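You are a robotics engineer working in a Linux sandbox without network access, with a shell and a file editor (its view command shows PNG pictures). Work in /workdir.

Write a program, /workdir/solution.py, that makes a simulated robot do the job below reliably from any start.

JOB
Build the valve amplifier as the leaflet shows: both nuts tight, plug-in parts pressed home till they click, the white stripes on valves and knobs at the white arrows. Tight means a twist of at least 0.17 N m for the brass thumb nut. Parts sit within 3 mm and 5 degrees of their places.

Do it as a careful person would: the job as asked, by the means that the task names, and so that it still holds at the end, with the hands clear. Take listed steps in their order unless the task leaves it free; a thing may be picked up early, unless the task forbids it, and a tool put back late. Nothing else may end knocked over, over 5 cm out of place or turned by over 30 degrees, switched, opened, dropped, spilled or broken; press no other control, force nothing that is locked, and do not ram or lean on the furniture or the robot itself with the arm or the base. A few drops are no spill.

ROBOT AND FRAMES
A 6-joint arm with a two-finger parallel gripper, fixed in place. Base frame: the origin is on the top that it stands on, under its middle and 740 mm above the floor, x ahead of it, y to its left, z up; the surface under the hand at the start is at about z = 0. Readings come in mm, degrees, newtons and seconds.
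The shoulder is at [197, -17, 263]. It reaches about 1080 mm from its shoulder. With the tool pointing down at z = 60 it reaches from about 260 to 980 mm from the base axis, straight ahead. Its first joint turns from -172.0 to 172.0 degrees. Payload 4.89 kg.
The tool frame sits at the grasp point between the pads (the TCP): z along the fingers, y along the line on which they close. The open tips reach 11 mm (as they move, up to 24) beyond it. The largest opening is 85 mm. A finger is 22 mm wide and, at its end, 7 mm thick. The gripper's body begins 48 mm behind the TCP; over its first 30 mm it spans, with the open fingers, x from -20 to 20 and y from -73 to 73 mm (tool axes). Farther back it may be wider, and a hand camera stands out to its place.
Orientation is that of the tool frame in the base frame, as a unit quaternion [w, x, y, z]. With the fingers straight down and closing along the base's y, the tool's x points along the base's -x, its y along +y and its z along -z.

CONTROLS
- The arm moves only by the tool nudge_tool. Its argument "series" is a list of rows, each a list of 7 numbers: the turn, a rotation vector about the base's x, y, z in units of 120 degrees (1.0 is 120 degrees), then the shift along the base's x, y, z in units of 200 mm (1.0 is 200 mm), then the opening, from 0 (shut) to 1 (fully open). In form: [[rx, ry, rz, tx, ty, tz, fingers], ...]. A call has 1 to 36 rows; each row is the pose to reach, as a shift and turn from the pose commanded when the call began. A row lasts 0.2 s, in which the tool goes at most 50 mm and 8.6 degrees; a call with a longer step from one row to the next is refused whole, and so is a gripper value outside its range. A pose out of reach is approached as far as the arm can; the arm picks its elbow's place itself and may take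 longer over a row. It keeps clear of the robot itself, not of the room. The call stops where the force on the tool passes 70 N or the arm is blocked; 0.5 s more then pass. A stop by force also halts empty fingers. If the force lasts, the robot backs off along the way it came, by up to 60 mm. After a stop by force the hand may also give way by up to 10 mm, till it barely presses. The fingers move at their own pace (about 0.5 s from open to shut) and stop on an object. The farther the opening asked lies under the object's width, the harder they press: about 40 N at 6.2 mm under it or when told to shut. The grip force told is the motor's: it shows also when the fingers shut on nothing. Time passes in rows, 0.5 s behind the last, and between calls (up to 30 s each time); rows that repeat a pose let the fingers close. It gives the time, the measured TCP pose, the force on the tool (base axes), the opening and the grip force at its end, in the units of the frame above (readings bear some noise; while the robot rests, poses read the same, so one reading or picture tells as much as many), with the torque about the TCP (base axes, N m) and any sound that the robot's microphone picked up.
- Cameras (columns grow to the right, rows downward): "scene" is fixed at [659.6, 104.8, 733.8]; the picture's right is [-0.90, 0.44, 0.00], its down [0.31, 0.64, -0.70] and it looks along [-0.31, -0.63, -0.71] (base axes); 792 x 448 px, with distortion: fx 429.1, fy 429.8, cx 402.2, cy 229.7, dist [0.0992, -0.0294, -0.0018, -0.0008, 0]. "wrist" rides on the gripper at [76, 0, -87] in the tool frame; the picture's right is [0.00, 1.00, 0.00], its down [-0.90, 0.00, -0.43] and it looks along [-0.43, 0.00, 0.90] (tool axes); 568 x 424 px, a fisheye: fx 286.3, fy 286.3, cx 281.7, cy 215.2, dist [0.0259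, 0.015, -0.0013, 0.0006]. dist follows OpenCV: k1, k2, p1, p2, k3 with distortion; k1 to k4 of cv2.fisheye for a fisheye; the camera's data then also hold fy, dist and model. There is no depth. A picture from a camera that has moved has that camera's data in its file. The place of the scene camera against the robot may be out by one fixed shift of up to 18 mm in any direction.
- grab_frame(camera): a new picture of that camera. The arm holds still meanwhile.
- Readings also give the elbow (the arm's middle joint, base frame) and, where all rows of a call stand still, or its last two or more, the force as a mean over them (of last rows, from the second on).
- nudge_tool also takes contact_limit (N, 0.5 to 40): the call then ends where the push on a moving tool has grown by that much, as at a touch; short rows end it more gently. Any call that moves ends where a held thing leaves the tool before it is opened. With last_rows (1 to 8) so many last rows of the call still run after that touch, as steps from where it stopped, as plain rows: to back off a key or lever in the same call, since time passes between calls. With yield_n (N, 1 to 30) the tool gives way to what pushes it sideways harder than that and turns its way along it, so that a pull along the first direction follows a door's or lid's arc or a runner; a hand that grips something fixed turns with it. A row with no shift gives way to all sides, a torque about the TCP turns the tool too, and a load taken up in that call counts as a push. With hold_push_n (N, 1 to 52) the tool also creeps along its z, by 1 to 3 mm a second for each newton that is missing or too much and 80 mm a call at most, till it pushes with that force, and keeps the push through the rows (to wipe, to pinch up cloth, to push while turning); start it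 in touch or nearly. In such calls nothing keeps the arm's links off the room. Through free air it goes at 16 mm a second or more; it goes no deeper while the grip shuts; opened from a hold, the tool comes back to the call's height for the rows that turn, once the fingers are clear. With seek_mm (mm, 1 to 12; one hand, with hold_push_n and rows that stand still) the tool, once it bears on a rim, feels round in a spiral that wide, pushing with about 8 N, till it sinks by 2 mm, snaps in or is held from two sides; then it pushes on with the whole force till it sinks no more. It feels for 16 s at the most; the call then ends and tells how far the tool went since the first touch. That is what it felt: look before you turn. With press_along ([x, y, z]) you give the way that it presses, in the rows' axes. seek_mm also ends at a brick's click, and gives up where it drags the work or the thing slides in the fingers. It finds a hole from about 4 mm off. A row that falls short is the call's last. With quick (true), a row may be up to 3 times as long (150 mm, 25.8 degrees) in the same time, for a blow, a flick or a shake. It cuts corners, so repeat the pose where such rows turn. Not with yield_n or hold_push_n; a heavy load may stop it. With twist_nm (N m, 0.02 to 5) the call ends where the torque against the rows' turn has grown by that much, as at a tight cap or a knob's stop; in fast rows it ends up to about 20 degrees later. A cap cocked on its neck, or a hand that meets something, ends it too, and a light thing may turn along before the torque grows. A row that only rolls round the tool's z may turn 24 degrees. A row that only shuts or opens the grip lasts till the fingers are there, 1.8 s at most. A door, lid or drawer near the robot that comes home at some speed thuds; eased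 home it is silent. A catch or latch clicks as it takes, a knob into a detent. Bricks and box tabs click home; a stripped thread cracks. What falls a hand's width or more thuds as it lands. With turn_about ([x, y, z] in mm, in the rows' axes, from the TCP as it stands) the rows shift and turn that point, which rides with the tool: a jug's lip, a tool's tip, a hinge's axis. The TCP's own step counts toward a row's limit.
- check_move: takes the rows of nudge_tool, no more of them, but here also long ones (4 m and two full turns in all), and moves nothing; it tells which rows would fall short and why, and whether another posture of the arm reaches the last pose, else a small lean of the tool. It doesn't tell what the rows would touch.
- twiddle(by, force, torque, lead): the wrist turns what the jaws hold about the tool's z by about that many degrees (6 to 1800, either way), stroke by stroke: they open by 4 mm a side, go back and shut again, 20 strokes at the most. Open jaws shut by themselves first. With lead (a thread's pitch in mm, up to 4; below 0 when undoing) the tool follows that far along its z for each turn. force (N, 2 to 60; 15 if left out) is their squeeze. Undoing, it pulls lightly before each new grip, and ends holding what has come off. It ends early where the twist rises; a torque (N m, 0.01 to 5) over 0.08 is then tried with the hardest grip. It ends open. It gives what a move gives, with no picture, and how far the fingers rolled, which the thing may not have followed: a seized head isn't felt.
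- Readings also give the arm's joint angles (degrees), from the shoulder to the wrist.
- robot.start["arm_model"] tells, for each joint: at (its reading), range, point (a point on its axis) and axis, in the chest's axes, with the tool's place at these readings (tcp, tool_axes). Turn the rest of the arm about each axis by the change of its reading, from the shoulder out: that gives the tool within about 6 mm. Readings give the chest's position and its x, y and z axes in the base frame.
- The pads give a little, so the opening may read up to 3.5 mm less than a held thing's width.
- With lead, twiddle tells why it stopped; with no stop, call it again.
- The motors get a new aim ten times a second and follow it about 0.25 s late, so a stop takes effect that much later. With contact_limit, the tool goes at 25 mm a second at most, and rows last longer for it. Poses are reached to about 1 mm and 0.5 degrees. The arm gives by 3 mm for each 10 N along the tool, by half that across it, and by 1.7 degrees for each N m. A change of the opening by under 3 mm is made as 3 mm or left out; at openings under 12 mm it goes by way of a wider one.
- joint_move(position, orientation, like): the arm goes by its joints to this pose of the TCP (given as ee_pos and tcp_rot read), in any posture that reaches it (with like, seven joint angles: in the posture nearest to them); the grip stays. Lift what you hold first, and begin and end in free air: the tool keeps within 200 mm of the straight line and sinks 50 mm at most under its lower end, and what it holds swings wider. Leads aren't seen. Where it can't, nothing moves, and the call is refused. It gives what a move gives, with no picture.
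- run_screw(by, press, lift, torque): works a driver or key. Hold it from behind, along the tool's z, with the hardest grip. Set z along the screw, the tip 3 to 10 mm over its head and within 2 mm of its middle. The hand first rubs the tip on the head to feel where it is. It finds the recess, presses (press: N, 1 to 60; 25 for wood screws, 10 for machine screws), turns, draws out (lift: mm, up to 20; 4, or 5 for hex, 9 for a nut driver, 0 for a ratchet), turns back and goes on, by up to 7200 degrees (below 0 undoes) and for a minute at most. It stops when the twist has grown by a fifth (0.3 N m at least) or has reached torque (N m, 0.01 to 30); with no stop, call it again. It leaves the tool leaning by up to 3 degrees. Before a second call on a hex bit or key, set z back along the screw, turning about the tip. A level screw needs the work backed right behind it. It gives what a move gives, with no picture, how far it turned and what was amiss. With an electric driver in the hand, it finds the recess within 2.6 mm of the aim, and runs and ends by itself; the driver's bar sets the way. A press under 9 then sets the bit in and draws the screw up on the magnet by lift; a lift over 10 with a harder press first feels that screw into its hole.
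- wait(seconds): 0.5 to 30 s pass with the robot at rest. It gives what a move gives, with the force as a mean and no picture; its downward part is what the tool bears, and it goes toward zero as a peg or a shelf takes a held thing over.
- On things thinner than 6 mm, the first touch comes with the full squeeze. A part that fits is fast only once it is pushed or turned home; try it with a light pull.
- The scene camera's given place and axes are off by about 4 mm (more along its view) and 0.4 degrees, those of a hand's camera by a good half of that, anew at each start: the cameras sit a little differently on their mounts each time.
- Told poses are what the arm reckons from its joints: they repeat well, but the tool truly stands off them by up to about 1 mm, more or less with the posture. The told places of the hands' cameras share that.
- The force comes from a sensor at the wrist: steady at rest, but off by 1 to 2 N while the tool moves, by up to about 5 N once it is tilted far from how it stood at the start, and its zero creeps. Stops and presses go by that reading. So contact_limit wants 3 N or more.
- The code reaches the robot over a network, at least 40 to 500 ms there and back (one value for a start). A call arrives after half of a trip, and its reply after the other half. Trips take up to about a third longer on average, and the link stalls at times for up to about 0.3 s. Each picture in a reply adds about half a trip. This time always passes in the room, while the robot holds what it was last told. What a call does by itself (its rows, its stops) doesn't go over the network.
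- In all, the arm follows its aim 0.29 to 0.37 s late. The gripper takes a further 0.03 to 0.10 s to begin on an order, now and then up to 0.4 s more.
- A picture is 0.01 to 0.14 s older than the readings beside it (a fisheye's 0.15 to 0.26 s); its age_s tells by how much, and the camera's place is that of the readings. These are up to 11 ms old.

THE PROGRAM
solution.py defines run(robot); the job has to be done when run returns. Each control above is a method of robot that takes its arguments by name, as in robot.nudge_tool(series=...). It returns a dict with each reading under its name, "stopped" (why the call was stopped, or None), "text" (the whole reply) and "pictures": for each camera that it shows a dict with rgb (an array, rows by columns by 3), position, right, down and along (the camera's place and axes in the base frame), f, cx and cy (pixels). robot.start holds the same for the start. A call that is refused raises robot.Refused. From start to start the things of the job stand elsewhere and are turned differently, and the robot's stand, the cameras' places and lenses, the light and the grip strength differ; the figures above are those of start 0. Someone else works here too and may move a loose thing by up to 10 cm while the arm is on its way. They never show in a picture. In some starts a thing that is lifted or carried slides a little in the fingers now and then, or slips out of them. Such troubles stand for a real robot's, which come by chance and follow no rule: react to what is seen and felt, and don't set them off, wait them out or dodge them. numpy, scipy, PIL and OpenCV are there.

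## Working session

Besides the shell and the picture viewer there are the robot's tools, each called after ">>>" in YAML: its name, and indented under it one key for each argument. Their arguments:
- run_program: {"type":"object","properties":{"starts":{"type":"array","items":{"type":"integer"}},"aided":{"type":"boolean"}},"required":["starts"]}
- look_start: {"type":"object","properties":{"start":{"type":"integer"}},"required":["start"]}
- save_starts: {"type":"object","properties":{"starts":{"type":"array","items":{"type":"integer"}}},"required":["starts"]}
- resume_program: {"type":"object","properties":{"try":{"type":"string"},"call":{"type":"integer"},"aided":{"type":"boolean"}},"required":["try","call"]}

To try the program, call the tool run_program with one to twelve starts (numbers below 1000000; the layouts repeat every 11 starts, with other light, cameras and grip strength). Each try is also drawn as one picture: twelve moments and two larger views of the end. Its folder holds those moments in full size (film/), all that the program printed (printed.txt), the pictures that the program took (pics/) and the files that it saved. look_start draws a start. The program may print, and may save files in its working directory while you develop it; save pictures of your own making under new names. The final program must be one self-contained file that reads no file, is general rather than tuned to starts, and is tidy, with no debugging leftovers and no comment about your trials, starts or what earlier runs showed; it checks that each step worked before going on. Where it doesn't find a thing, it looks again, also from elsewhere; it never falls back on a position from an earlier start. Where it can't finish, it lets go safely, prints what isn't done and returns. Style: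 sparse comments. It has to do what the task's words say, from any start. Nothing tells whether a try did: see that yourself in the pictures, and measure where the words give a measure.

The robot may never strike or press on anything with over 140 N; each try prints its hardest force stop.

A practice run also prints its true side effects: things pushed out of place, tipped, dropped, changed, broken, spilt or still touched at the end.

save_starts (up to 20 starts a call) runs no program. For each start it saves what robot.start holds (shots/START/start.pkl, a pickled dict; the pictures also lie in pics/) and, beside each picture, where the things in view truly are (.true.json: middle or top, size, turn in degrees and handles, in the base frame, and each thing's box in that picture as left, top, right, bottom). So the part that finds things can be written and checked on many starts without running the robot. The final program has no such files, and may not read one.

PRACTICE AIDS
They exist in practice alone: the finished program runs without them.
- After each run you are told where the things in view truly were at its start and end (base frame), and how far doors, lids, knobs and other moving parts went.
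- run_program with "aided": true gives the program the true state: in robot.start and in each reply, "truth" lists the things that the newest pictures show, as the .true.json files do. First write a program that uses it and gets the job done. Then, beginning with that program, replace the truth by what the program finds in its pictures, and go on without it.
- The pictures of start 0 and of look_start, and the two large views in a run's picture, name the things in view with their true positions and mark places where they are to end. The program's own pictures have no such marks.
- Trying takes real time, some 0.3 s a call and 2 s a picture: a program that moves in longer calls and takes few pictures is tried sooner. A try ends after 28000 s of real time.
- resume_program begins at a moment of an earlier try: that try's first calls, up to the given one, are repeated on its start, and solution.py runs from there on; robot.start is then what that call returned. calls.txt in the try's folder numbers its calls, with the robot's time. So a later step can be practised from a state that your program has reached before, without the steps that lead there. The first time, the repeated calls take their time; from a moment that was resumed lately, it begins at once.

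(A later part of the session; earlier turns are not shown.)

```bash
cd /workdir && cat src/d_view.py src/e_chassis.py src/f_kinds.py src/g_colour.py
```

```text
# ---------------------------------------------------------------- pictures

class View:
    """A picture with its camera. `mount` is the correction that all pictures of the hand's camera share."""
    mount = np.zeros(6)

    def __init__(self, picture, tool=None, opening=85.0):
        self.rgb, self.tool, self.opening = np.asarray(picture['rgb'])[..., :3], tool, opening
        u, _, v = np.linalg.svd(np.array([picture['right'], picture['down'], picture['along']], float).T)
        self.told = Frame(picture['position'], u @ v)
        self.K = np.array([[picture['f'], 0, picture['cx']], [0, picture['fy'], picture['cy']], [0, 0, 1.0]])
        self.dist, self.fisheye = np.array(picture['dist'], float), picture['model'] == 'fisheye'
        self.image = self.rgb.astype(np.float32)
        self.smooth = cv2.GaussianBlur(self.image, (0, 0), 0.6)
        self.free = self.unhidden()

    def unhidden(self):
        """1 where neither the hand nor the lens's rim hides the room."""
        free = np.zeros(self.rgb.shape[:2], np.uint8)
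        free[3:-3, 3:-3] = 1
        if self.fisheye:
            rows, cols = np.indices(free.shape)
            free[np.hypot(cols - self.K[0, 2], rows - self.K[1, 2]) > 1.09 * self.K[0, 0]] = 0
        if self.tool is not None:
            for *centre, radius in hand_balls(self.opening):
                if centre[2] > -85:
                    centre = self.tool.world(centre)
                    size = self.K[0, 0] * np.arcsin(min(radius / norm(centre - self.eye.p), 1))
                    cv2.circle(free, np.round(self.project(centre)).astype(int).tolist(), int(size * 1.1 + 4), 0, -1)
        return free.astype(np.float32)

    @property
    def eye(self):
        if not self.fisheye:
            return self.told
        return self.told @ Frame(View.mount[:3], Rotation.from_rotvec(View.mount[3:], degrees=True).as_matrix())

    def project(self, points):
        c, k = self.eye.local(points), self.dist
        if self.fisheye:
            r = np.hypot(c[..., 0], c[..., 1]) + 1e-9
            t = np.arctan2(r, c[..., 2])
            s = t * t
            xy = c[..., :2] * (t * (1 + s * (k[0] + s * (k[1] + s * (k[2] + s * k[3])))) / r)[..., None]
        else:
            a, b = np.clip(np.moveaxis(c[..., :2] / np.maximum(c[..., 2:], 1), -1, 0), -1.3, 1.3)
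            s = a * a + b * b
            gain = 1 + s * (k[0] + s * (k[1] + s * k[4]))
            xy = np.stack([a * gain + 2 * k[2] * a * b + k[3] * (s + 2 * a * a),
                           b * gain + 2 * k[3] * a * b + k[2] * (s + 2 * b * b)], -1)
        return xy * self.K[[0, 1], [0, 1]] + self.K[:2, 2]

    def rays(self, pixels):
        undo = cv2.fisheye.undistortPoints if self.fisheye else cv2.undistortPoints
        flat = undo(np.asarray(pixels, float).reshape(-1, 1, 2), self.K, self.dist).reshape(-1, 2)
        return unit(np.c_[flat, np.ones(len(flat))] @ self.eye.R.T).reshape(np.shape(pixels)[:-1] + (3,))


def sample(image, pixels):
    """Bilinear values of an image at pixels; zero outside it."""
    flat = np.asarray(pixels, np.float32).reshape(-1, 2)
    padded = np.zeros((-(-len(flat) // 512) * 512, 2), np.float32)
    padded[:len(flat)] = flat
    values = cv2.remap(image, padded.reshape(-1, 512, 2), None, cv2.INTER_LINEAR)
    return values.reshape(len(padded), -1)[:len(flat)].reshape(np.shape(pixels)[:-1] + image.shape[2:])


def find_edges(view, points, tangents, reach, signed=False):
    """The plainest step across each edge, if signed only from bright to dark: pixels, normals, and which were found."""
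    pixels = view.project(points)
    along = unit(view.project(points + 0.1 * tangents) - pixels)
    normals = along[:, ::-1] * [-1, 1]
    steps = np.arange(-reach - 0.75, reach + 0.76, 0.25)
    profile = np.mean([sample(view.smooth, (pixels + k * along)[:, None] + steps[:, None] * normals[:, None]) for k in (-0.7, 0.7)], 0)
    profile = ndimage.gaussian_filter1d(profile, 1.5, axis=1)
    before, after = profile[:, :-4], profile[:, 4:]
    fall = before.min(-1) - after.min(-1) if signed else norm(before - after)
    k, i = (fall * (1 - 0.5 * (steps[2:-2] / reach) ** 2 * (not signed)))[:, 1:-1].argmax(1) + 1, np.arange(len(points))
    a, b, c = fall[i, k - 1], fall[i, k], fall[i, k + 1]
    nudge = 0.125 * (a - c) / np.minimum(a - 2 * b + c, -1e-6)
    found = (b > (8 if signed else 5)) & (np.abs(nudge) < 0.4) & (sample(view.free, pixels) > 0.99)
    return pixels + (steps[k + 2] + nudge)[:, None] * normals, normals, found


def aimed(target, yaw, pitch, distance):
    """Tool poses from which the camera sees the target at that distance, above the fingers."""
    R = downward(yaw, pitch)
    return Frame(target - apply(R, CAMERA.p + np.multiply.outer(distance, CAMERA.R @ turn(X, 6.0) @ Z)), R)


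# ---------------------------------------------------------------- the chassis

SOCKETS = np.array([(0, 0, 73), (72, -10, 73), (-72, -10, 73), (40, -62, 67), (-40, -62, 67)], float)


def spot_chassis(views):
    """The rough pose of the chassis, by the pattern of its five white sockets."""
    cell, reach = 2.5, 1000
    ticks = np.arange(-reach, reach, cell)
    plane = np.stack([*np.meshgrid(ticks, ticks), np.full((len(ticks),) * 2, 69.0)], -1)
    r = np.hypot(*np.mgrid[-14:15, -14:15]) * cell
    ring, around = [(k / k.sum()).astype(np.float32) for k in ((r > 9) & (r < 17), (r > 24) & (r < 33))]
    best = (0.0, None)
    for view in views:
        top = sample(view.image.min(-1) + 25, view.project(plane))
        seen = cv2.erode(np.uint8(top > 24), np.ones((25, 25), np.uint8))
        top = np.log(top + 1)
        white = np.tanh(np.maximum(cv2.filter2D(top, -1, ring) - cv2.filter2D(top, -1, around), 0) / 0.7) * seen
        rows, cols = np.nonzero(white > 0.4)
        if not len(rows):
            continue
        for yaw in np.arange(0, 360, 2.0):
            offsets = (SOCKETS @ turn(Z, yaw).T)[:, :2] / cell
            for lead in offsets[[0, 3]]:
                origins = np.c_[cols, rows] - lead
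                scores = sample(white, origins[:, None] + offsets).mean(-1)
                i = scores.argmax()
                if scores[i] > best[0]:
                    best = (scores[i], Frame([*(origins[i] * cell - reach), 0], turn(Z, yaw)))
    return best[1]


# Rims on the chassis: x, y, z, radius, and whether the bright side is the inner one.
RIMS = np.array([(*s, r, sign) for s in SOCKETS[:3] for r, sign in ((18.7, 1), (10.45, -1))]
                + [(*s, r, sign) for s in SOCKETS[3:] for r, sign in ((16.16, 1), (6.85, -1))]
                + [(x, 58, 70, r, sign) for x in (-43, 43) for r, sign in ((15.9, 1), (13, -1))])
PLAIN_RIMS = 0.5


def fit_chassis(chassis, views, reaches, calibrate=False, covers=()):
    """Fits the chassis to its rims, and with them the camera's mount. Also gives the share of rims that then fit."""
    ring = heading(np.arange(0, 360, 10.0))
    points = (RIMS[:, None, :3] + RIMS[:, None, 3:4] * ring).reshape(-1, 3)
    outward = (RIMS[:, None, 4:] * ring).reshape(-1, 3)
    state = np.r_[chassis.p[:2], bearing(chassis.R[:, 0]), View.mount if calibrate else []]

    def posed(state):
        if calibrate:
            View.mount = state[3:]
        return Frame([*state[:2], 0], turn(Z, state[2]))

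    def misfit(state):
        frame = posed(state)
        return np.concatenate([dot(view.project(frame.world(p)) - pixels, normals) for view, p, pixels, normals in edges]
                              + [state[3:6] * 0.1, state[6:]])

    for reach in reaches:
        frame, edges, total = posed(state), [], 0
        for view in views:
            world = frame.world(points)
            pixels, normals, found = find_edges(view, world, np.cross(Z, outward @ frame.R.T), reach, signed=True)
            in_sight = sample(view.free, view.project(world)) > 0.99
            for cover in covers:
                line = world + unit(view.eye.p - world) * np.arange(0, 140, 7.0)[:, None, None]
                in_sight &= cover.distance(line).min(0) > 1
            found &= in_sight
            total += in_sight.sum()
            edges.append((view, points[found], pixels[found], normals[found]))
        if total < 60:
            return chassis, None
        fit = least_squares(misfit, state, loss='cauchy', f_scale=0.12 * reach + 0.1, max_nfev=12)
        state = fit.x
    return posed(state), (np.abs(fit.fun[:len(fit.fun) - len(state) + 3]) < 0.8).sum() / total


def find_chassis(views, guess, calibrate=False, fitted=()):
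    """The chassis in views of the whole table, or None. `fitted` are the parts on it as it stood at the guess."""
    views = sorted(views, key=lambda view: between(unit(guess.p - view.eye.p), view.eye.axis))
    for group in (views[:4], views[4:8], views[8:]):
        chassis = spot_chassis(group)
        if chassis:
            covers = [solid for part in fitted for solid in part.moved(chassis @ guess.inverse()).solids()]
            chassis, _ = fit_chassis(chassis, views, (5, 3), covers=covers)
            chassis, share = fit_chassis(chassis, views, (3, 2, 1.5), calibrate, covers)
            log('find chassis', chassis.p, share)  #dbg
            if (share or 0) > PLAIN_RIMS - 0.1:
                return chassis
            if calibrate:
                View.mount = np.zeros(6)
    return None


def fittings(chassis):
    drums = [(x, y, z, radius) for x, y, z, radius, sign in RIMS if sign > 0] + [(0, 64, 74, 9)]
    drums += [(side * x, y, z, radius) for side in (-1, 1) for x, y, z, radius in ((105, 50, 103, 3), (105, 50, 80, 8), (115, -60, 74, 3))]
    return [Drum(chassis @ Frame([x, y, 0]), radius, 0, z) for x, y, z, radius in drums]


# ---------------------------------------------------------------- the parts

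class Kind:
    """A round part, measured from its foot up.

    drums: (radius, low, high, colour), the last one perhaps domed. rims, stripe: circles (radius, height) that show as
    edges, and that the white stripe crosses. seats: places of the foot on the chassis. mouth: how far above its seat it
    first meets the chassis. tips: height of the fingertips on it. nest: height of the foot in the foam.
    """

    def __init__(self, name, drums, rims, seats, mouth, tips, face=(), domed=False, stripe=(), nest=None, clicks=False):
        self.name, self.drums, self.face, self.domed, self.stripe, self.nest = name, drums, face, domed, stripe, nest
        self.rims, self.seats, self.mouth, self.tips, self.clicks = np.array(rims, float), np.array(seats, float), mouth, tips, clicks
        self.radius = max(drum[0] for drum in drums)
        self.length = drums[-1][2] + domed * drums[-1][0]
        self.width = 2 * max(r for r, _, high, _ in drums if high > tips)
        rims = [(r, z) for r, low, high, _ in drums for z in (low, high)] + [(0, self.length)]
        self.corners = np.array([(side * r, z) for r, z in rims for side in (-1, 1)])
        self.balance = np.average([(low + high) / 2 for _, low, high, _ in drums], weights=[r * r * (high - low) for r, low, high, _ in drums])
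        self.tipping = np.degrees(np.arctan2(drums[0][0], self.balance))
        self.skin = self.shown = None

    def within(self, points, margin):
        r, z = np.hypot(points[..., 0], points[..., 1]), points[..., 2]
        inside = np.any([(r < radius - margin) & (z > low + margin) & (z < high - margin) for radius, low, high, _ in self.drums], 0)
        radius, _, high, _ = self.drums[-1]
        return inside | self.domed & (np.hypot(r, z - high) < radius - margin)

    def hidden(self, points, eye):
        return self.within(points + unit(eye - points) * np.arange(1.0, 80, 1.5)[:, None, None], 0.25).any(0)

    def prepare(self):
        """For views from every 6 degrees off the axis: points spread over what shows, their colours, and which edges show."""
        self.skin, self.shown = [], []
        steps = np.linspace(-1, 1, 61)
        for angle in np.radians(np.arange(0.5, 181, 6)):
            sight, across = np.array([np.sin(angle), 0, np.cos(angle)]), np.array([np.cos(angle), 0, -np.sin(angle)])
            a, b = grid(steps * (self.radius * abs(sight[2]) + self.length / 2 * abs(sight[0])), steps[::2] * self.radius)
            depth = np.arange(1, -1, -0.01)[:, None, None] * np.hypot(self.length / 2, self.radius)
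            path = self.length / 2 * Z + a[:, None] * across + b[:, None] * Y + depth * sight
            inside = self.within(path, 0)
            points = path[inside.argmax(0), np.arange(len(a))][inside.any(0)]
            colours = np.full(len(points), self.drums[-1][3])
            for _, low, high, colour in self.drums:
                colours[(points[:, 2] >= low) & (points[:, 2] <= high)] = colour
            for radius, colour in self.face:
                on_face = (points[:, 2] > self.length - 0.8) | (points[:, 2] < 0.8) & (colour != STEEL)
                colours[on_face & (norm(points[:, :2]) < radius)] = colour
            keep = np.nonzero(colours != OPEN)[0]
            keep = keep[(np.arange(96) * 0.618034 % 1 * len(keep)).astype(int)]
            self.skin.append((points[keep], colours[keep]))
            eye = self.length / 2 * Z + 220 * sight
            points, _, real = self.outline(eye[None])
            self.shown.append(real[0] & ~self.hidden(points[0], eye))
        self.skin, self.shown = [np.array(column) for column in zip(*self.skin)], np.array(self.shown)

    def outline(self, eyes, count=24):
        """Edge points and their tangents in the part's frame, for eyes in its x-z plane."""
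        ring = heading((np.arange(count) + 0.5) * 360 / count)
        points = [np.broadcast_to(r * ring + z * Z, (len(eyes), count, 3)) for r, z in self.rims]
        tangents = [np.broadcast_to(np.cross(Z, ring), (len(eyes), count, 3))] * len(points)
        for radius, low, high, colour in self.drums:
            if high - low > 10 and colour != OPEN:
                heights = np.arange(low + 2, high - 1, 96 / count)[:, None] * Z
                angle = np.degrees(np.arccos(np.minimum(radius / np.maximum(eyes[:, :1], 1e-3), 1)))
                points += [radius * heading(side * angle) + heights for side in (1, -1)]
                tangents += [np.broadcast_to(Z, points[-1].shape)] * 2
        real = [np.broadcast_to(eyes[:, :1] > 2 * self.radius if t.ndim and t[0, 0, 2] else True, t.shape[:2]) for t in tangents]
        if self.domed:
            radius, _, high, _ = self.drums[-1]
            sight = unit(eyes - high * Z)[:, None]
            spokes = ring[:, :1] * np.cross(Y, sight) + ring[:, 1:2] * Y
            points.append(high * Z + radius * (spokes + sight * radius / norm(eyes - high * Z)[:, None, None]))
            tangents.append(np.cross(sight, spokes))
            real.append(spokes[..., 2] > -0.2)
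        return [np.concatenate(column, 1) for column in (points, tangents, real)]


OPEN, TABLE, SHADE, FOAM, BLACK, GLASS, STEEL, ORANGE, BAND, BRASS, RED, BLUE, GREEN, RUST, WHITE = range(-1, 14)

TRANSFORMER = Kind('ring transformer', [(28, 0, 7.5, ORANGE), (28, 7.5, 20.4, BAND), (28, 20.4, 28, ORANGE)],
                   [(28, 28), (28, 20.4), (28, 7.5), (28, 0)], [(105, 50, 58), (-105, 50, 58)], 45, 6, face=[(9, OPEN)])
PLATE = Kind('clamp plate', [(22.2, 0, 1.6, STEEL), (10.6, 1.6, 11, STEEL)], [(22.2, 1.5), (11, 11), (3.1, 11), (3.1, 0)],
             [(105, 50, 86), (-105, 50, 86)], 17, 3.4, face=[(3, BLACK)])
NUT = Kind('thumb nut', [(6.8, 0, 3.8, BRASS), (12.5, 3.8, 14, BRASS)], [(12.6, 14), (12.3, 3.8), (2.9, 14), (2.9, 0)],
           [(105, 50, 97), (-105, 50, 97)], 6, 4, face=[(3, OPEN)])
FUSE = Kind('fuse carrier', [(3.5, 0, 14.5, STEEL), (7.9, 14.5, 27.8, GREEN)], [(7.9, 27.8), (7.7, 14.5), (3.5, 0)],
            [(0, 64, 59.5)], 14.5, 16.5, nest=4, clicks=True)
CAPACITOR = Kind('capacitor', [(12.4, 0, 45, BLUE)], [(12.4, 45.2), (10.3, 45.2), (12.1, 0.3)], [(43, 58, 58), (-43, 58, 58)], 12, 21,
                 face=[(10.3, STEEL)], clicks=True)
RECTIFIER = Kind('rectifier', [(9, 0, 14, OPEN), (16, 14, 32, RUST), (14.4, 32, 90, GLASS)], [(15.9, 14.3), (16, 32)],
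                 [(0, 0, 59)], 14, 62, domed=True, stripe=[(16, 18), (16, 22), (16, 26)], nest=6, clicks=True)
POWER = Kind('power valve', [(9, 0, 14, OPEN), (16, 14, 32, BLACK), (14.3, 32, 78, GLASS)], [(15.9, 14.3), (16, 32)],
             [(72, -10, 59), (-72, -10, 59)], 14, 54, domed=True, stripe=RECTIFIER.stripe, nest=6, clicks=True)
DRIVER = Kind('driver valve', [(5, 0, 7, OPEN), (10.4, 7, 46.6, GLASS)], [(10.4, 7.5)], [(40, -62, 60), (-40, -62, 60)], 7, 27,
              domed=True, nest=13, clicks=True)
RING = Kind('damper ring', [(15.5, 0, 12, RED)], [(15.5, 12), (11.1, 12), (15.4, 0.2), (11.1, 0)],
            [(40, -62, 67), (-40, -62, 67)], 50, 2, face=[(11, OPEN)])
KNOB = Kind('knob', [(13.9, 0, 18, BLACK)], [(13.9, 17.8), (13.9, 0), (3.2, 0)], [(115, -60, 61), (-115, -60, 61)], 13, 4.5,
            stripe=[(7, 18), (9.5, 18), (12, 18)], clicks=True)
TWO_WAY = (TRANSFORMER, RING)
STEPS = [TRANSFORMER, PLATE, NUT, FUSE, CAPACITOR, RECTIFIER, POWER, DRIVER, RING, KNOB]


def facing(kind, feet, axes, eye):
    """Frames of parts with their x toward the eye, the eye in them, and the index of that view."""
    height = dot(eye - feet, axes)
    side = eye - feet - height[:, None] * axes + 1e-3
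    u = unit(side)
    index = np.round(np.degrees(np.arctan2(norm(side), height - kind.length / 2)) / 6).astype(int)
    return Frame(feet, np.stack([u, np.cross(axes, u), axes], -1)), np.c_[norm(side), 0 * height, height], index


# ---------------------------------------------------------------- colours

# Against the table, in logarithms: brightness and its spread; red and blue over green, with their spread along and
# across that hue; local contrast and its spread.
PAINTS = {
    TABLE: (-0.06, 0.10, 0.001, -0.005, 0.020, 0.012, -3.8, 0.7),
    SHADE: (-0.35, 0.20, 0.001, -0.008, 0.025, 0.014, -3.3, 0.8),
    FOAM: (-0.75, 0.17, -0.068, 0.150, 0.025, 0.014, -3.5, 0.6),
    BLACK: (-1.35, 0.42, -0.030, 0.085, 0.060, 0.025, -1.7, 0.9),
    GLASS: (-0.68, 0.25, -0.040, 0.055, 0.040, 0.018, -2.1, 0.5),
    STEEL: (-0.45, 0.32, -0.045, 0.045, 0.060, 0.025, -2.4, 0.8),
    ORANGE: (-0.90, 0.28, 0.490, -0.490, 0.170, 0.050, -2.6, 1.2),
    BAND: (-0.70, 0.25, 0.170, -0.440, 0.170, 0.090, -2.2, 0.9),
    BRASS: (-0.72, 0.35, 0.170, -0.700, 0.270, 0.050, -2.0, 0.9),
    RED: (-0.75, 0.30, 0.580, 0.000, 0.210, 0.040, -1.6, 0.9),
    BLUE: (-0.85, 0.30, -0.120, 0.320, 0.150, 0.040, -2.1, 0.9),
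    GREEN: (-0.75, 0.28, -0.450, -0.240, 0.180, 0.040, -1.9, 0.9),
    RUST: (-0.90, 0.35, 0.380, -0.170, 0.190, 0.070, -1.9, 0.9),
    WHITE: (0.00, 0.22, -0.030, 0.090, 0.060, 0.025, -2.2, 1.2),
}


def tones(view):
    logs = np.log(cv2.GaussianBlur(view.image, (0, 0), 0.8) + 10)
    level = logs.mean(-1)
    contrast = np.sqrt(np.maximum(cv2.GaussianBlur(level ** 2, (0, 0), 1.5) - cv2.GaussianBlur(level, (0, 0), 1.5) ** 2, 0))
    return np.dstack([level, logs[..., 0] - logs[..., 1], logs[..., 2] - logs[..., 1], np.log(contrast + 0.01)])


def likeness(tone, paint):
    """Log-likelihood that these tones show that paint."""
    level, level_spread, red, blue, along, across, contrast, contrast_spread = PAINTS[paint]
    u, v = unit([red, blue]).tolist()
    a, b = tone[..., 1] - red, tone[..., 2] - blue
    far = (((tone[..., 0] - level) / level_spread) ** 2 + ((a * u + b * v) / along) ** 2 + ((b * u - a * v) / across) ** 2
           + ((tone[..., 3] - contrast) / contrast_spread) ** 2)
    return -4.5 * np.log1p(far / 5) - float(np.log(level_spread * along * across * contrast_spread))
```

```bash
cd /workdir && cat src/h_bench.py src/i_find.py
```

```text
# ---------------------------------------------------------------- what stays on the table

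TABLE_SIZE, FOAM_SIZE = np.array([650.0, 450.0]), np.array([95.0, 58.5, 20.0])
NESTS = np.array([(x, y, 20) for x in (-70, 0, 70) for y in (-34, 34)], float)
CELL, TALLEST = 4.0, 106.0


def chassis_box(chassis):
    return Box(chassis, (-157, -98, 0), (158, 93, 62))


def mean_over(views, images, points, blocks=()):
    """The mean of what the views show at these points, and how many of them see each."""
    total = seen = 0
    for view, image in zip(views, images):
        pixels = view.project(points)
        clear = sample(view.free, pixels)
        for block in blocks:
            clear = clear * (block.hit_by(view.eye.p, unit(points - view.eye.p)) > norm(points - view.eye.p))
        total, seen = total + sample(image, pixels) * clear, seen + clear
    return total / np.maximum(seen, 0.5), seen


def table_tone(chassis, views):
    x, y = grid(np.arange(-400, 401, 15), np.arange(-400, 401, 15))
    points = chassis.world(np.c_[x, y, 0 * x][(np.abs(x) > 200) | (np.abs(y) > 140)])
    found = np.concatenate([sample(tones(view), view.project(points))[sample(view.free, view.project(points)) > 0.99] for view in views])
    return np.float32([*np.median(found[found[:, 0] > np.median(found[:, 0])], 0)[:3], 0])


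def find_leaflet(chassis, views):
    """The leaflet leans 30 degrees back; it is found by the print on it, matched between pairs of views."""
    sift = cv2.SIFT_create(1500)
    marks = []
    for view in views:
        grey = cv2.resize(cv2.cvtColor(view.rgb, cv2.COLOR_RGB2GRAY), None, fx=1.5, fy=1.5)
        keys, notes = sift.detectAndCompute(grey, cv2.resize(np.uint8(view.free), grey.shape[::-1]))
        if len(keys) > 10:
            marks.append((view.eye.p, view.rays((np.array([key.pt for key in keys]) + 0.5) / 1.5 - 0.5), notes))
    points = [np.zeros((0, 3))]
    for i, (a, rays_a, notes_a) in enumerate(marks):
        for b, rays_b, notes_b in marks[:i]:
            pairs = [(m.queryIdx, m.trainIdx) for m, n in cv2.BFMatcher().knnMatch(notes_a, notes_b, 2) if m.distance < 0.8 * n.distance]
            if pairs:
                u, v = rays_a[np.array(pairs)[:, 0]], rays_b[np.array(pairs)[:, 1]]
                n = np.cross(u, v)
                ahead = dot(np.cross(b - a, v), n) / (dot(n, n) + 1e-9)
                good = (np.abs(unit(n) @ (b - a)) < 2.5) & (norm(n) > 0.12) & (ahead > 50) & (ahead < 800)
                points.append((a + u * ahead[:, None])[good])
    points = np.concatenate(points)
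    points = points[(points[:, 2] > 12) & (points[:, 2] < 280) & (chassis_box(chassis).distance(points) > 45) & (PEDESTAL.distance(points) > 30)]
    best = (11, None)
    for yaw in np.arange(0, 360, 1.0):
        depth = points @ heading(yaw) + points[:, 2] * np.tan(np.radians(30))
        near = np.abs(depth[:, None] - depth[::max(1, len(depth) // 200)]) < 3
        if len(depth) and near.sum(0).max() > best[0]:
            on = near[:, near.sum(0).argmax()]
            best = (on.sum(), Frame(heading(yaw) * np.median(depth[on]), turn(Z, yaw) @ turn(Y, -30.0)), points[on])
    if best[1] is None:
        return None
    _, sheet, points = best
    across = np.sort(sheet.local(points)[:, 1])
    first = across[np.argmax(np.searchsorted(across, across + 415) - np.arange(len(across)))]
    last = across[across <= first + 415][-1]
    return Box(sheet, (-30, min(first, last - 415) - 6, 0), (2, max(last, first + 415) + 6, 304))


def find_oblong(evidence, corner, half, weigh):
    """The score and pose of an oblong on a map; `weigh` rates the map's cells by how far inside the oblong they lie."""
    reach = int(np.hypot(*half) / CELL) + 8
    spot, best = np.stack(np.meshgrid(*[np.arange(-reach, reach + 1) * CELL] * 2), -1), (-np.inf, None)
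    for yaw in np.arange(0, 180, 1.0):
        depth = (half - np.abs(spot @ turn(Z, yaw)[:2, :2])).min(-1)
        match = cv2.filter2D(np.float32(evidence), -1, np.float32(weigh(depth)), borderType=cv2.BORDER_CONSTANT)
        if match.max() > best[0]:
            row, col = np.unravel_index(match.argmax(), match.shape)
            a, b = match[row, col - 1:col + 2], match[row - 1:row + 2, col]
            nudge = [(m[0] - m[-1]) / (2 * (m[0] + m[-1] - 2 * m.max()) - 1e-6) if len(m) == 3 else 0 for m in (a, b)]
            best = (match.max(), Frame(corner + CELL * np.r_[col + nudge[0], row + nudge[1], 0], turn(Z, yaw)))
    return best


class Bench:
    """What is known of the table and the things on it."""

    def __init__(self, chassis, views):
        self.chassis, self.parts, self.fitted, self.ghosts, self.foam = chassis, [], [], [], None
        self.tone, self.leaflet = table_tone(chassis, views), find_leaflet(chassis, views)
        corner, ticks = chassis.p - [920, 920, 0], np.arange(0, 1840, CELL)
        self.cells = corner + np.stack([*np.meshgrid(ticks, ticks), np.zeros((len(ticks),) * 2)], -1)
        paints = [np.argmax([likeness(tone, paint) for paint in PAINTS] + [np.full(tone.shape[:2], 3.0)], 0)
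                  for tone in (tones(view) - self.tone for view in views)]
        share, seen = mean_over(views, [np.float32(paint <= SHADE) for paint in paints], self.cells, self.blocks())
        _, self.table = find_oblong((share - 0.5) * (seen > 0.5), corner, TABLE_SIZE,
                                    lambda depth: np.interp(depth, [-30, -8, 8, 30], [0, -1, 1, 0.03]))
        self.margin = self.inland(self.cells)
        share, seen = mean_over(views, [np.float32(paint == FOAM) for paint in paints], self.cells + 20 * Z, self.blocks())
        score, foam = find_oblong(np.where(seen > 0.5, share * (self.margin > 0) * (seen > 1.5) - 0.35, 0.05), corner, FOAM_SIZE[:2] - 3,
                                  lambda depth: np.clip(depth / CELL + 0.5, 0, 1))
        self.foam = foam if score > FOAM_SIZE[0] * FOAM_SIZE[1] / CELL ** 2 else None

    @staticmethod
    def in_reach(points):
        return norm(points[..., :2] - SHOULDER[:2]) < 1150

    def inland(self, points):
        """How far these points lie from the table's edge."""
        return (TABLE_SIZE - np.abs(self.table.local(points)[..., :2])).min(-1)

    def walls(self):
        """A wall stands behind the table and the leaflet, and one may stand near either end."""
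        front = np.sign(self.leaflet.frame.R[:, 0] @ self.table.R[:, 1]) if self.leaflet else 0
        low, high = (-TABLE_SIZE[1] + 20 - 500 * (front < 0), TABLE_SIZE[1] - 20 + 500 * (front > 0))
        along = self.table.local(SHOULDER)[0]
        return Walls(Box(self.table, (min(-TABLE_SIZE[0] - 20, along - 280), low, -3000), (max(TABLE_SIZE[0] + 20, along + 280), high, 3000)))

    def lacks(self, kind):
        return sum(part.kind is kind for part in self.parts + self.fitted) < len(kind.seats)

    def foam_box(self):
        return Box(self.foam, FOAM_SIZE * [-1, -1, 0], FOAM_SIZE)

    def blocks(self):
        return [chassis_box(self.chassis), PEDESTAL] + [self.leaflet] * bool(self.leaflet) + ([self.foam_box()] if self.foam else [])

    def obstacles(self, without=None):
        solids = [solid for part in self.parts + self.fitted if part is not without for solid in part.solids()]
        return [self.walls(), *self.blocks(), *fittings(self.chassis), *solids]

    def skyline(self, point):
        """The height at which the hand and its load may travel over this point."""
        tops = [part.middle[2] + part.kind.length / 2 for part in self.parts + self.fitted if norm((part.middle - point)[:2]) < 150]
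        return max([TALLEST] + tops) + 22

    def move_chassis(self, chassis):
        self.fitted = [part.moved(chassis @ self.chassis.inverse()) for part in self.fitted]
        self.chassis = chassis

    def covers(self):
        return [solid for part in self.fitted for solid in part.solids()]


# ---------------------------------------------------------------- finding parts

class Part:
    def __init__(self, kind, foot, axis=Z, score=0.0, stripe=None):
        self.kind, self.foot, self.axis, self.score = kind, np.array(foot, float), np.array(axis, float), score
        self.stripe = stripe

    def moved(self, by):
        return Part(self.kind, by.world(self.foot), by.R @ self.axis, self.score, None if self.stripe is None else by.R @ self.stripe)

    def reversed(self):
        return Part(self.kind, self.foot + self.axis * self.kind.length, -self.axis, self.score)

    @property
    def middle(self):
        return self.foot + self.axis * self.kind.length / 2

    @property
    def upright(self):
        return self.axis[2] > 0.99999

    @property
    def level(self):
        return abs(self.axis[2]) > 0.99999

    @property
    def frame(self):
        """Its x points to the stripe; without one it lies in the upright plane through the axis."""
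        side = self.stripe if self.stripe is not None else X if abs(self.axis[2]) > 0.997 else Z
        y = unit(np.cross(self.axis, side))
        return Frame(self.foot, np.stack([np.cross(y, self.axis), y, self.axis], -1))

    def solids(self):
        kind = self.kind
        return [Drum(self.frame, r, low, kind.length if i == len(kind.drums) - 1 else high) for i, (r, low, high, _) in enumerate(kind.drums)]


class Sight:
    """A view weighed against what should lie behind the parts in it."""

    def __init__(self, view, bench):
        self.view, self.eye, self.tone, self.odds = view, view.eye.p, tones(view) - bench.tone, {}
        self.logs = np.log(view.smooth + 25)
        rows, cols = view.free.shape
        rays = view.rays(np.stack(np.meshgrid(np.arange(0.5, cols, 2), np.arange(0.5, rows, 2)), -1))
        to_table = np.where(rays[..., 2] < -0.05, -self.eye[2] / np.minimum(rays[..., 2], -0.05), 9000)
        hits = np.array([to_table] + [block.hit_by(self.eye, rays) for block in bench.blocks()])
        points = self.eye + rays * hits.min(0)[..., None]
        table = (hits.argmin(0) == 0) & (bench.inland(points) > 0)
        dark, foam = hits.argmin(0) == 2, np.zeros_like(table)
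        if bench.foam:
            dark |= hits.argmin(0) == len(hits) - 1
            foam = (hits.argmin(0) == len(hits) - 1) & (points[..., 2] > 19.9) & (norm(points[..., None, :] - bench.foam.world(NESTS)).min(-1) > 11)

        def full(image):
            return cv2.resize(np.float32(image), (cols, rows), interpolation=cv2.INTER_NEAREST)

        self.depth = cv2.dilate(full(hits.min(0)), None)
        like = {paint: likeness(self.tone, paint) for paint in (TABLE, SHADE, FOAM, BLACK, GLASS, STEEL, RUST, WHITE)}
        table, foam, dark = [cv2.erode(full(mask), np.ones((7, 7))) > 0 for mask in (table, foam, dark)]
        self.ground = np.select([table, foam, dark], [np.maximum(like[TABLE], like[SHADE]), like[FOAM], np.maximum(like[FOAM], like[BLACK])],
                                np.max(list(like.values()), 0))
        self.plain = np.float32(table | dark)
        self.open = view.free

    def favours(self, paint):
        if paint not in self.odds:
            like = likeness(self.tone, paint)
            if paint in (STEEL, BRASS):
                like = np.maximum(like, np.where(self.tone[..., 0] > 0.08, likeness(self.tone, WHITE), -99))
            self.odds[paint] = np.clip(like - np.maximum(self.ground, 2.5), -3, 3).astype(np.float32)
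        return self.odds[paint]

    def claim(self, parts):
        """Leaves out what these parts cover."""
        self.open = self.view.free.copy()
        ring = heading(np.arange(0, 360, 30.0))
        for part in parts:
            for solid in part.solids():
                rims = [(solid.radius + 1) * ring + (solid.middle + end * solid.half) * Z for end in (-1, 1)]
                points = solid.frame.world(np.concatenate(rims))
                if (self.view.eye.local(points)[:, 2] > 10).all():
                    cv2.fillConvexPoly(self.open, cv2.convexHull(np.int32(np.round(self.view.project(points)))), 0)

    def shows(self, points, pixels):
        return sample(self.open, pixels) * (norm(points - self.eye) < sample(self.depth, pixels) + 6)


def match(kind, feet, axes, sights, samples=96, edges=True):
    """How well parts at these poses explain the colours and the edges in the pictures."""
    if kind.skin is None:
        kind.prepare()
    sums = np.zeros((4, len(feet)))
    middles = feet + axes * kind.length / 2
    for sight in sights:
        view = sight.view
        centre = view.project(middles)
        i = np.nonzero((np.abs(centre - view.K[:2, 2]) < view.K[:2, 2] + 15).all(-1))[0]
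        if not len(i):
            continue
        weight = np.minimum(300 / norm(middles[i] - sight.eye), 1.5) ** 2
        frames, eyes, index = facing(kind, feet[i], axes[i], sight.eye)
        if samples:
            points, paints = frames.world(kind.skin[0][index, :samples]), kind.skin[1][index, :samples]
            pixels = view.project(points)
            shown = sight.shows(points, pixels)
            odds = sum((paints == paint) * sample(sight.favours(paint), pixels) for paint in np.unique(paints))
            sums[:2, i] += weight * [(odds * shown).mean(1), (shown * (0.4 + 0.6 * sample(sight.plain, pixels))).mean(1)]
        if edges:
            points, tangents, _ = kind.outline(eyes)
            points, ahead = frames.world(points), frames.world(points + 0.1 * tangents)
            pixels = view.project(points)
            shown = sight.shows(points, pixels) * kind.shown[index] / kind.shown[index].sum(1, keepdims=True)
            along = 0.8 * unit(view.project(ahead) - pixels)
            across, lengthwise = [norm(sample(sight.logs, pixels + d) - sample(sight.logs, pixels - d)) for d in (along[..., ::-1] * [1, -1], along)]
            sums[2:, i] += weight * [(np.log((across + 0.06) / (0.7 * lengthwise + 0.06)) * shown).sum(1), shown.sum(1)]
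    return sums[0] / (sums[1] + 0.15), sums[2] / (sums[3] + 0.15)


def rating(part, sights):
    colour, edge = match(part.kind, part.foot[None], part.axis[None], sights)
    return colour[0] + 3 * edge[0]


def climb(rate, starts, spreads, rounds, tries):
    """Random hill climbing from several starts at once; `rate` scores rows of parameters."""
    rng, best = np.random.default_rng(0), np.array(starts, float)
    for k in range(rounds):
        steps = rng.standard_normal((len(best), tries // 2, best.shape[1])) * spreads * 0.72 ** k
        trials = best[:, None] + np.concatenate([steps, -steps, 0 * steps[:, :1]], 1)
        scores = rate(trials.reshape(-1, best.shape[1])).reshape(len(best), -1)
        order = np.argsort(-scores, 1)[:, :3]
        best = np.einsum('k,nkd->nd', [0.6, 0.25, 0.15], np.take_along_axis(trials, order[..., None], 1))
    return best, rate(best)


def unsupported(kind, feet, axes, bench):
    """How far parts at these poses float above what could bear them, or sink into it."""
    lying = np.sqrt(np.maximum(1 - axes[:, 2] ** 2, 0))
    gaps = [feet[:, 2] + axes[:, 2] * z - r * lying for r, low, high, _ in kind.drums for z in (low, high)]
    if kind.domed:
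        gaps.append(feet[:, 2] + axes[:, 2] * kind.drums[-1][2] - kind.drums[-1][0])
    radius = min(kind.drums[-1][0], kind.length / 2)
    core = feet + axes * np.linspace(radius, kind.length - radius, 4)[:, None, None]
    gaps += [block.distance(core).min(0) - radius for block in bench.blocks()]
    return np.abs(np.min(gaps, 0))


def refine(parts, bench, sights, spread, free, rounds=8):
    """Fits parts of one kind to the pictures: sliding them level, or with all their freedom."""
    kind = parts[0].kind

    def posed(rows):
        axes = unit(rows[:, 3:] / kind.length * 2)
        return rows[:, :3] - axes * kind.length / 2, axes

    def rate(rows):
        colour, edge = match(kind, *posed(rows), sights, 48)
        return colour + 3 * edge - (0.15 * np.maximum(unsupported(kind, *posed(rows), bench) - 2, 0) if free else 0)

    spreads = spread * (np.array([1, 1, 1, 1.2, 1.2, 1.2]) if free else np.array([1, 1, 0, 0, 0, 0]))
    rows, scores = climb(rate, [np.r_[part.middle, part.axis * kind.length / 2] for part in parts], spreads, rounds, 36 if free else 14)
    return [Part(kind, foot, axis, score) for foot, axis, score in zip(*posed(rows), scores)]


def rests(kind, bench, toppled):
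    """The ways in which a part may rest: tilt, height of its middle, and the cells where it may."""
    cells, half = bench.cells, kind.length / 2
    over_chassis = chassis_box(bench.chassis).distance(cells + 30 * Z) < 0
    foam = bench.foam_box().distance(cells + 10 * Z) if bench.foam else np.full(cells.shape[:2], 999)
    table = (bench.margin > 0) & ~over_chassis & (foam > 0) & bench.in_reach(cells) & (PEDESTAL.distance(cells) > 0)
    ways = [(0, half, table)] + [(0, half + 20, foam < 0)] * (not kind.domed)
    if toppled:
        ways += [(90, kind.radius - 1, table), (90, kind.radius + 19, foam < 0)]
        if not kind.domed and kind not in TWO_WAY:
            ways += [(180, half, table), (180, half + 20, foam < 0)]
        if kind.length > 2 * kind.radius:
            near = (foam < 50) | (chassis_box(bench.chassis).distance(cells + 30 * Z) < 50) & ~over_chassis
            ways += [(t, half * np.cos(np.radians(t)) + 0.6 * kind.radius * np.sin(np.radians(t)), near) for t in (45, 70)]
    return ways


def search(kind, bench, sights, near=None, within=0, toppled=False, keep=6):
    """The likeliest poses of a part of that kind, best first."""
    paints = [drum[3] for drum in kind.drums if drum[3] != OPEN] + [paint for _, paint in kind.face if paint == STEEL]
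    hints = [np.float32(np.max([sight.favours(paint) for paint in paints], 0) > 0.3) * sight.open for sight in sights]
    area = np.ones(bench.margin.shape, bool) if near is None else norm(bench.cells[..., :2] - near[:2]) < within
    middles, axes = [], []
    if kind.nest and bench.foam:
        middles.append(bench.foam.world(NESTS) + (kind.nest - 20 + kind.length / 2) * Z)
        middles[0] = middles[0][np.ones(6, bool) if near is None else norm(middles[0][:, :2] - near[:2]) < within]
        axes.append(np.tile(Z, (len(middles[0]), 1)))
    for tilt, height, allowed in rests(kind, bench, toppled):
        share, allowed = np.zeros(area.shape, np.float32), allowed & area
        if allowed.any():
            share[allowed] = mean_over([sight.view for sight in sights], hints, bench.cells[allowed] + height * Z)[0]
        if kind is RING:
            share = cv2.dilate(share, np.ones((7, 7)))
        spots = bench.cells[allowed & (share > max(0.45 if tilt % 180 else 0.3, np.sort(share.ravel())[-900]))] + height * Z
        ways = turn(Z, np.arange(0, 360, 15.0)) @ turn(Y, float(tilt)) @ Z if tilt % 180 else [Z * (1 - tilt / 90)]
        middles.append(np.repeat(spots, len(ways), 0))
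        axes.append(np.tile(ways, (len(spots), 1)))
    middles, axes = np.concatenate(middles), np.concatenate(axes)
    for samples, count in ((10, 1500), (48, 1500)):
        if not len(middles):
            return []
        scores = match(kind, middles - axes * kind.length / 2, axes, sights, samples, edges=samples > 10)
        order = np.argsort(-scores[0] - 1.5 * scores[1] - 0.3 * (np.abs(axes[:, 2]) > 0.99))[:count]
        middles, axes = middles[order], axes[order]
    seeds = []
    for middle, axis in zip(middles, axes):
        if len(seeds) < keep and all(norm(middle - seed.middle) > 20 or axis @ seed.axis < 0.6 for seed in seeds):
            seeds.append(Part(kind, middle - axis * kind.length / 2, axis))
    found = []
    for free in (False, True):
        group = [seed for seed in seeds if seed.level != free]
        found += refine(group, bench, sights, 3, free) if group else []
    return sorted(found, key=oddness)


def oddness(part):
    """Ranks poses: a tilted one has to fit the pictures better than a level one, and a nearly level one far better."""
    return -part.score + 0.1 * (part.axis[2] < 0) + (not part.level) * (0.4 + 0.5 * (abs(part.axis[2]) > 0.9))


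def tell_apart(part, sights):
    """The rectifier and a power valve differ only in their bases and lengths."""
    if part.kind not in (RECTIFIER, POWER):
        return part
    return max([Part(kind, part.foot, part.axis, part.score, part.stripe) for kind in (RECTIFIER, POWER)], key=lambda twin: rating(twin, sights))


def take_stock(bench, sights, kinds, near=None, within=0):
    """Adds the parts of these kinds that the bench still lacks; among many kinds, the standing ones first."""
    for toppled, kind in [(False, kind) for kind in kinds if len(kinds) > 1] + [(True, kind) for kind in kinds]:
        while bench.lacks(kind):
            for sight in sights:
                sight.claim(bench.parts + bench.fitted)
            found = search(kind, bench, sights, near, within, toppled or kind.domed)
            found = [tell_apart(part, sights) for part in found if part.score > LIKELY]
            found = [part for part in found if bench.lacks(part.kind)
                     and not any(part.kind is ghost.kind and norm(part.middle - ghost.middle) < 12 for ghost in bench.ghosts)]
            if not found:
                break
            bench.parts.append(found[0])


BY_PLAINNESS = [TRANSFORMER, CAPACITOR, FUSE, NUT, RING, RECTIFIER, POWER, KNOB, PLATE, DRIVER]
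LIKELY = 2.4
```

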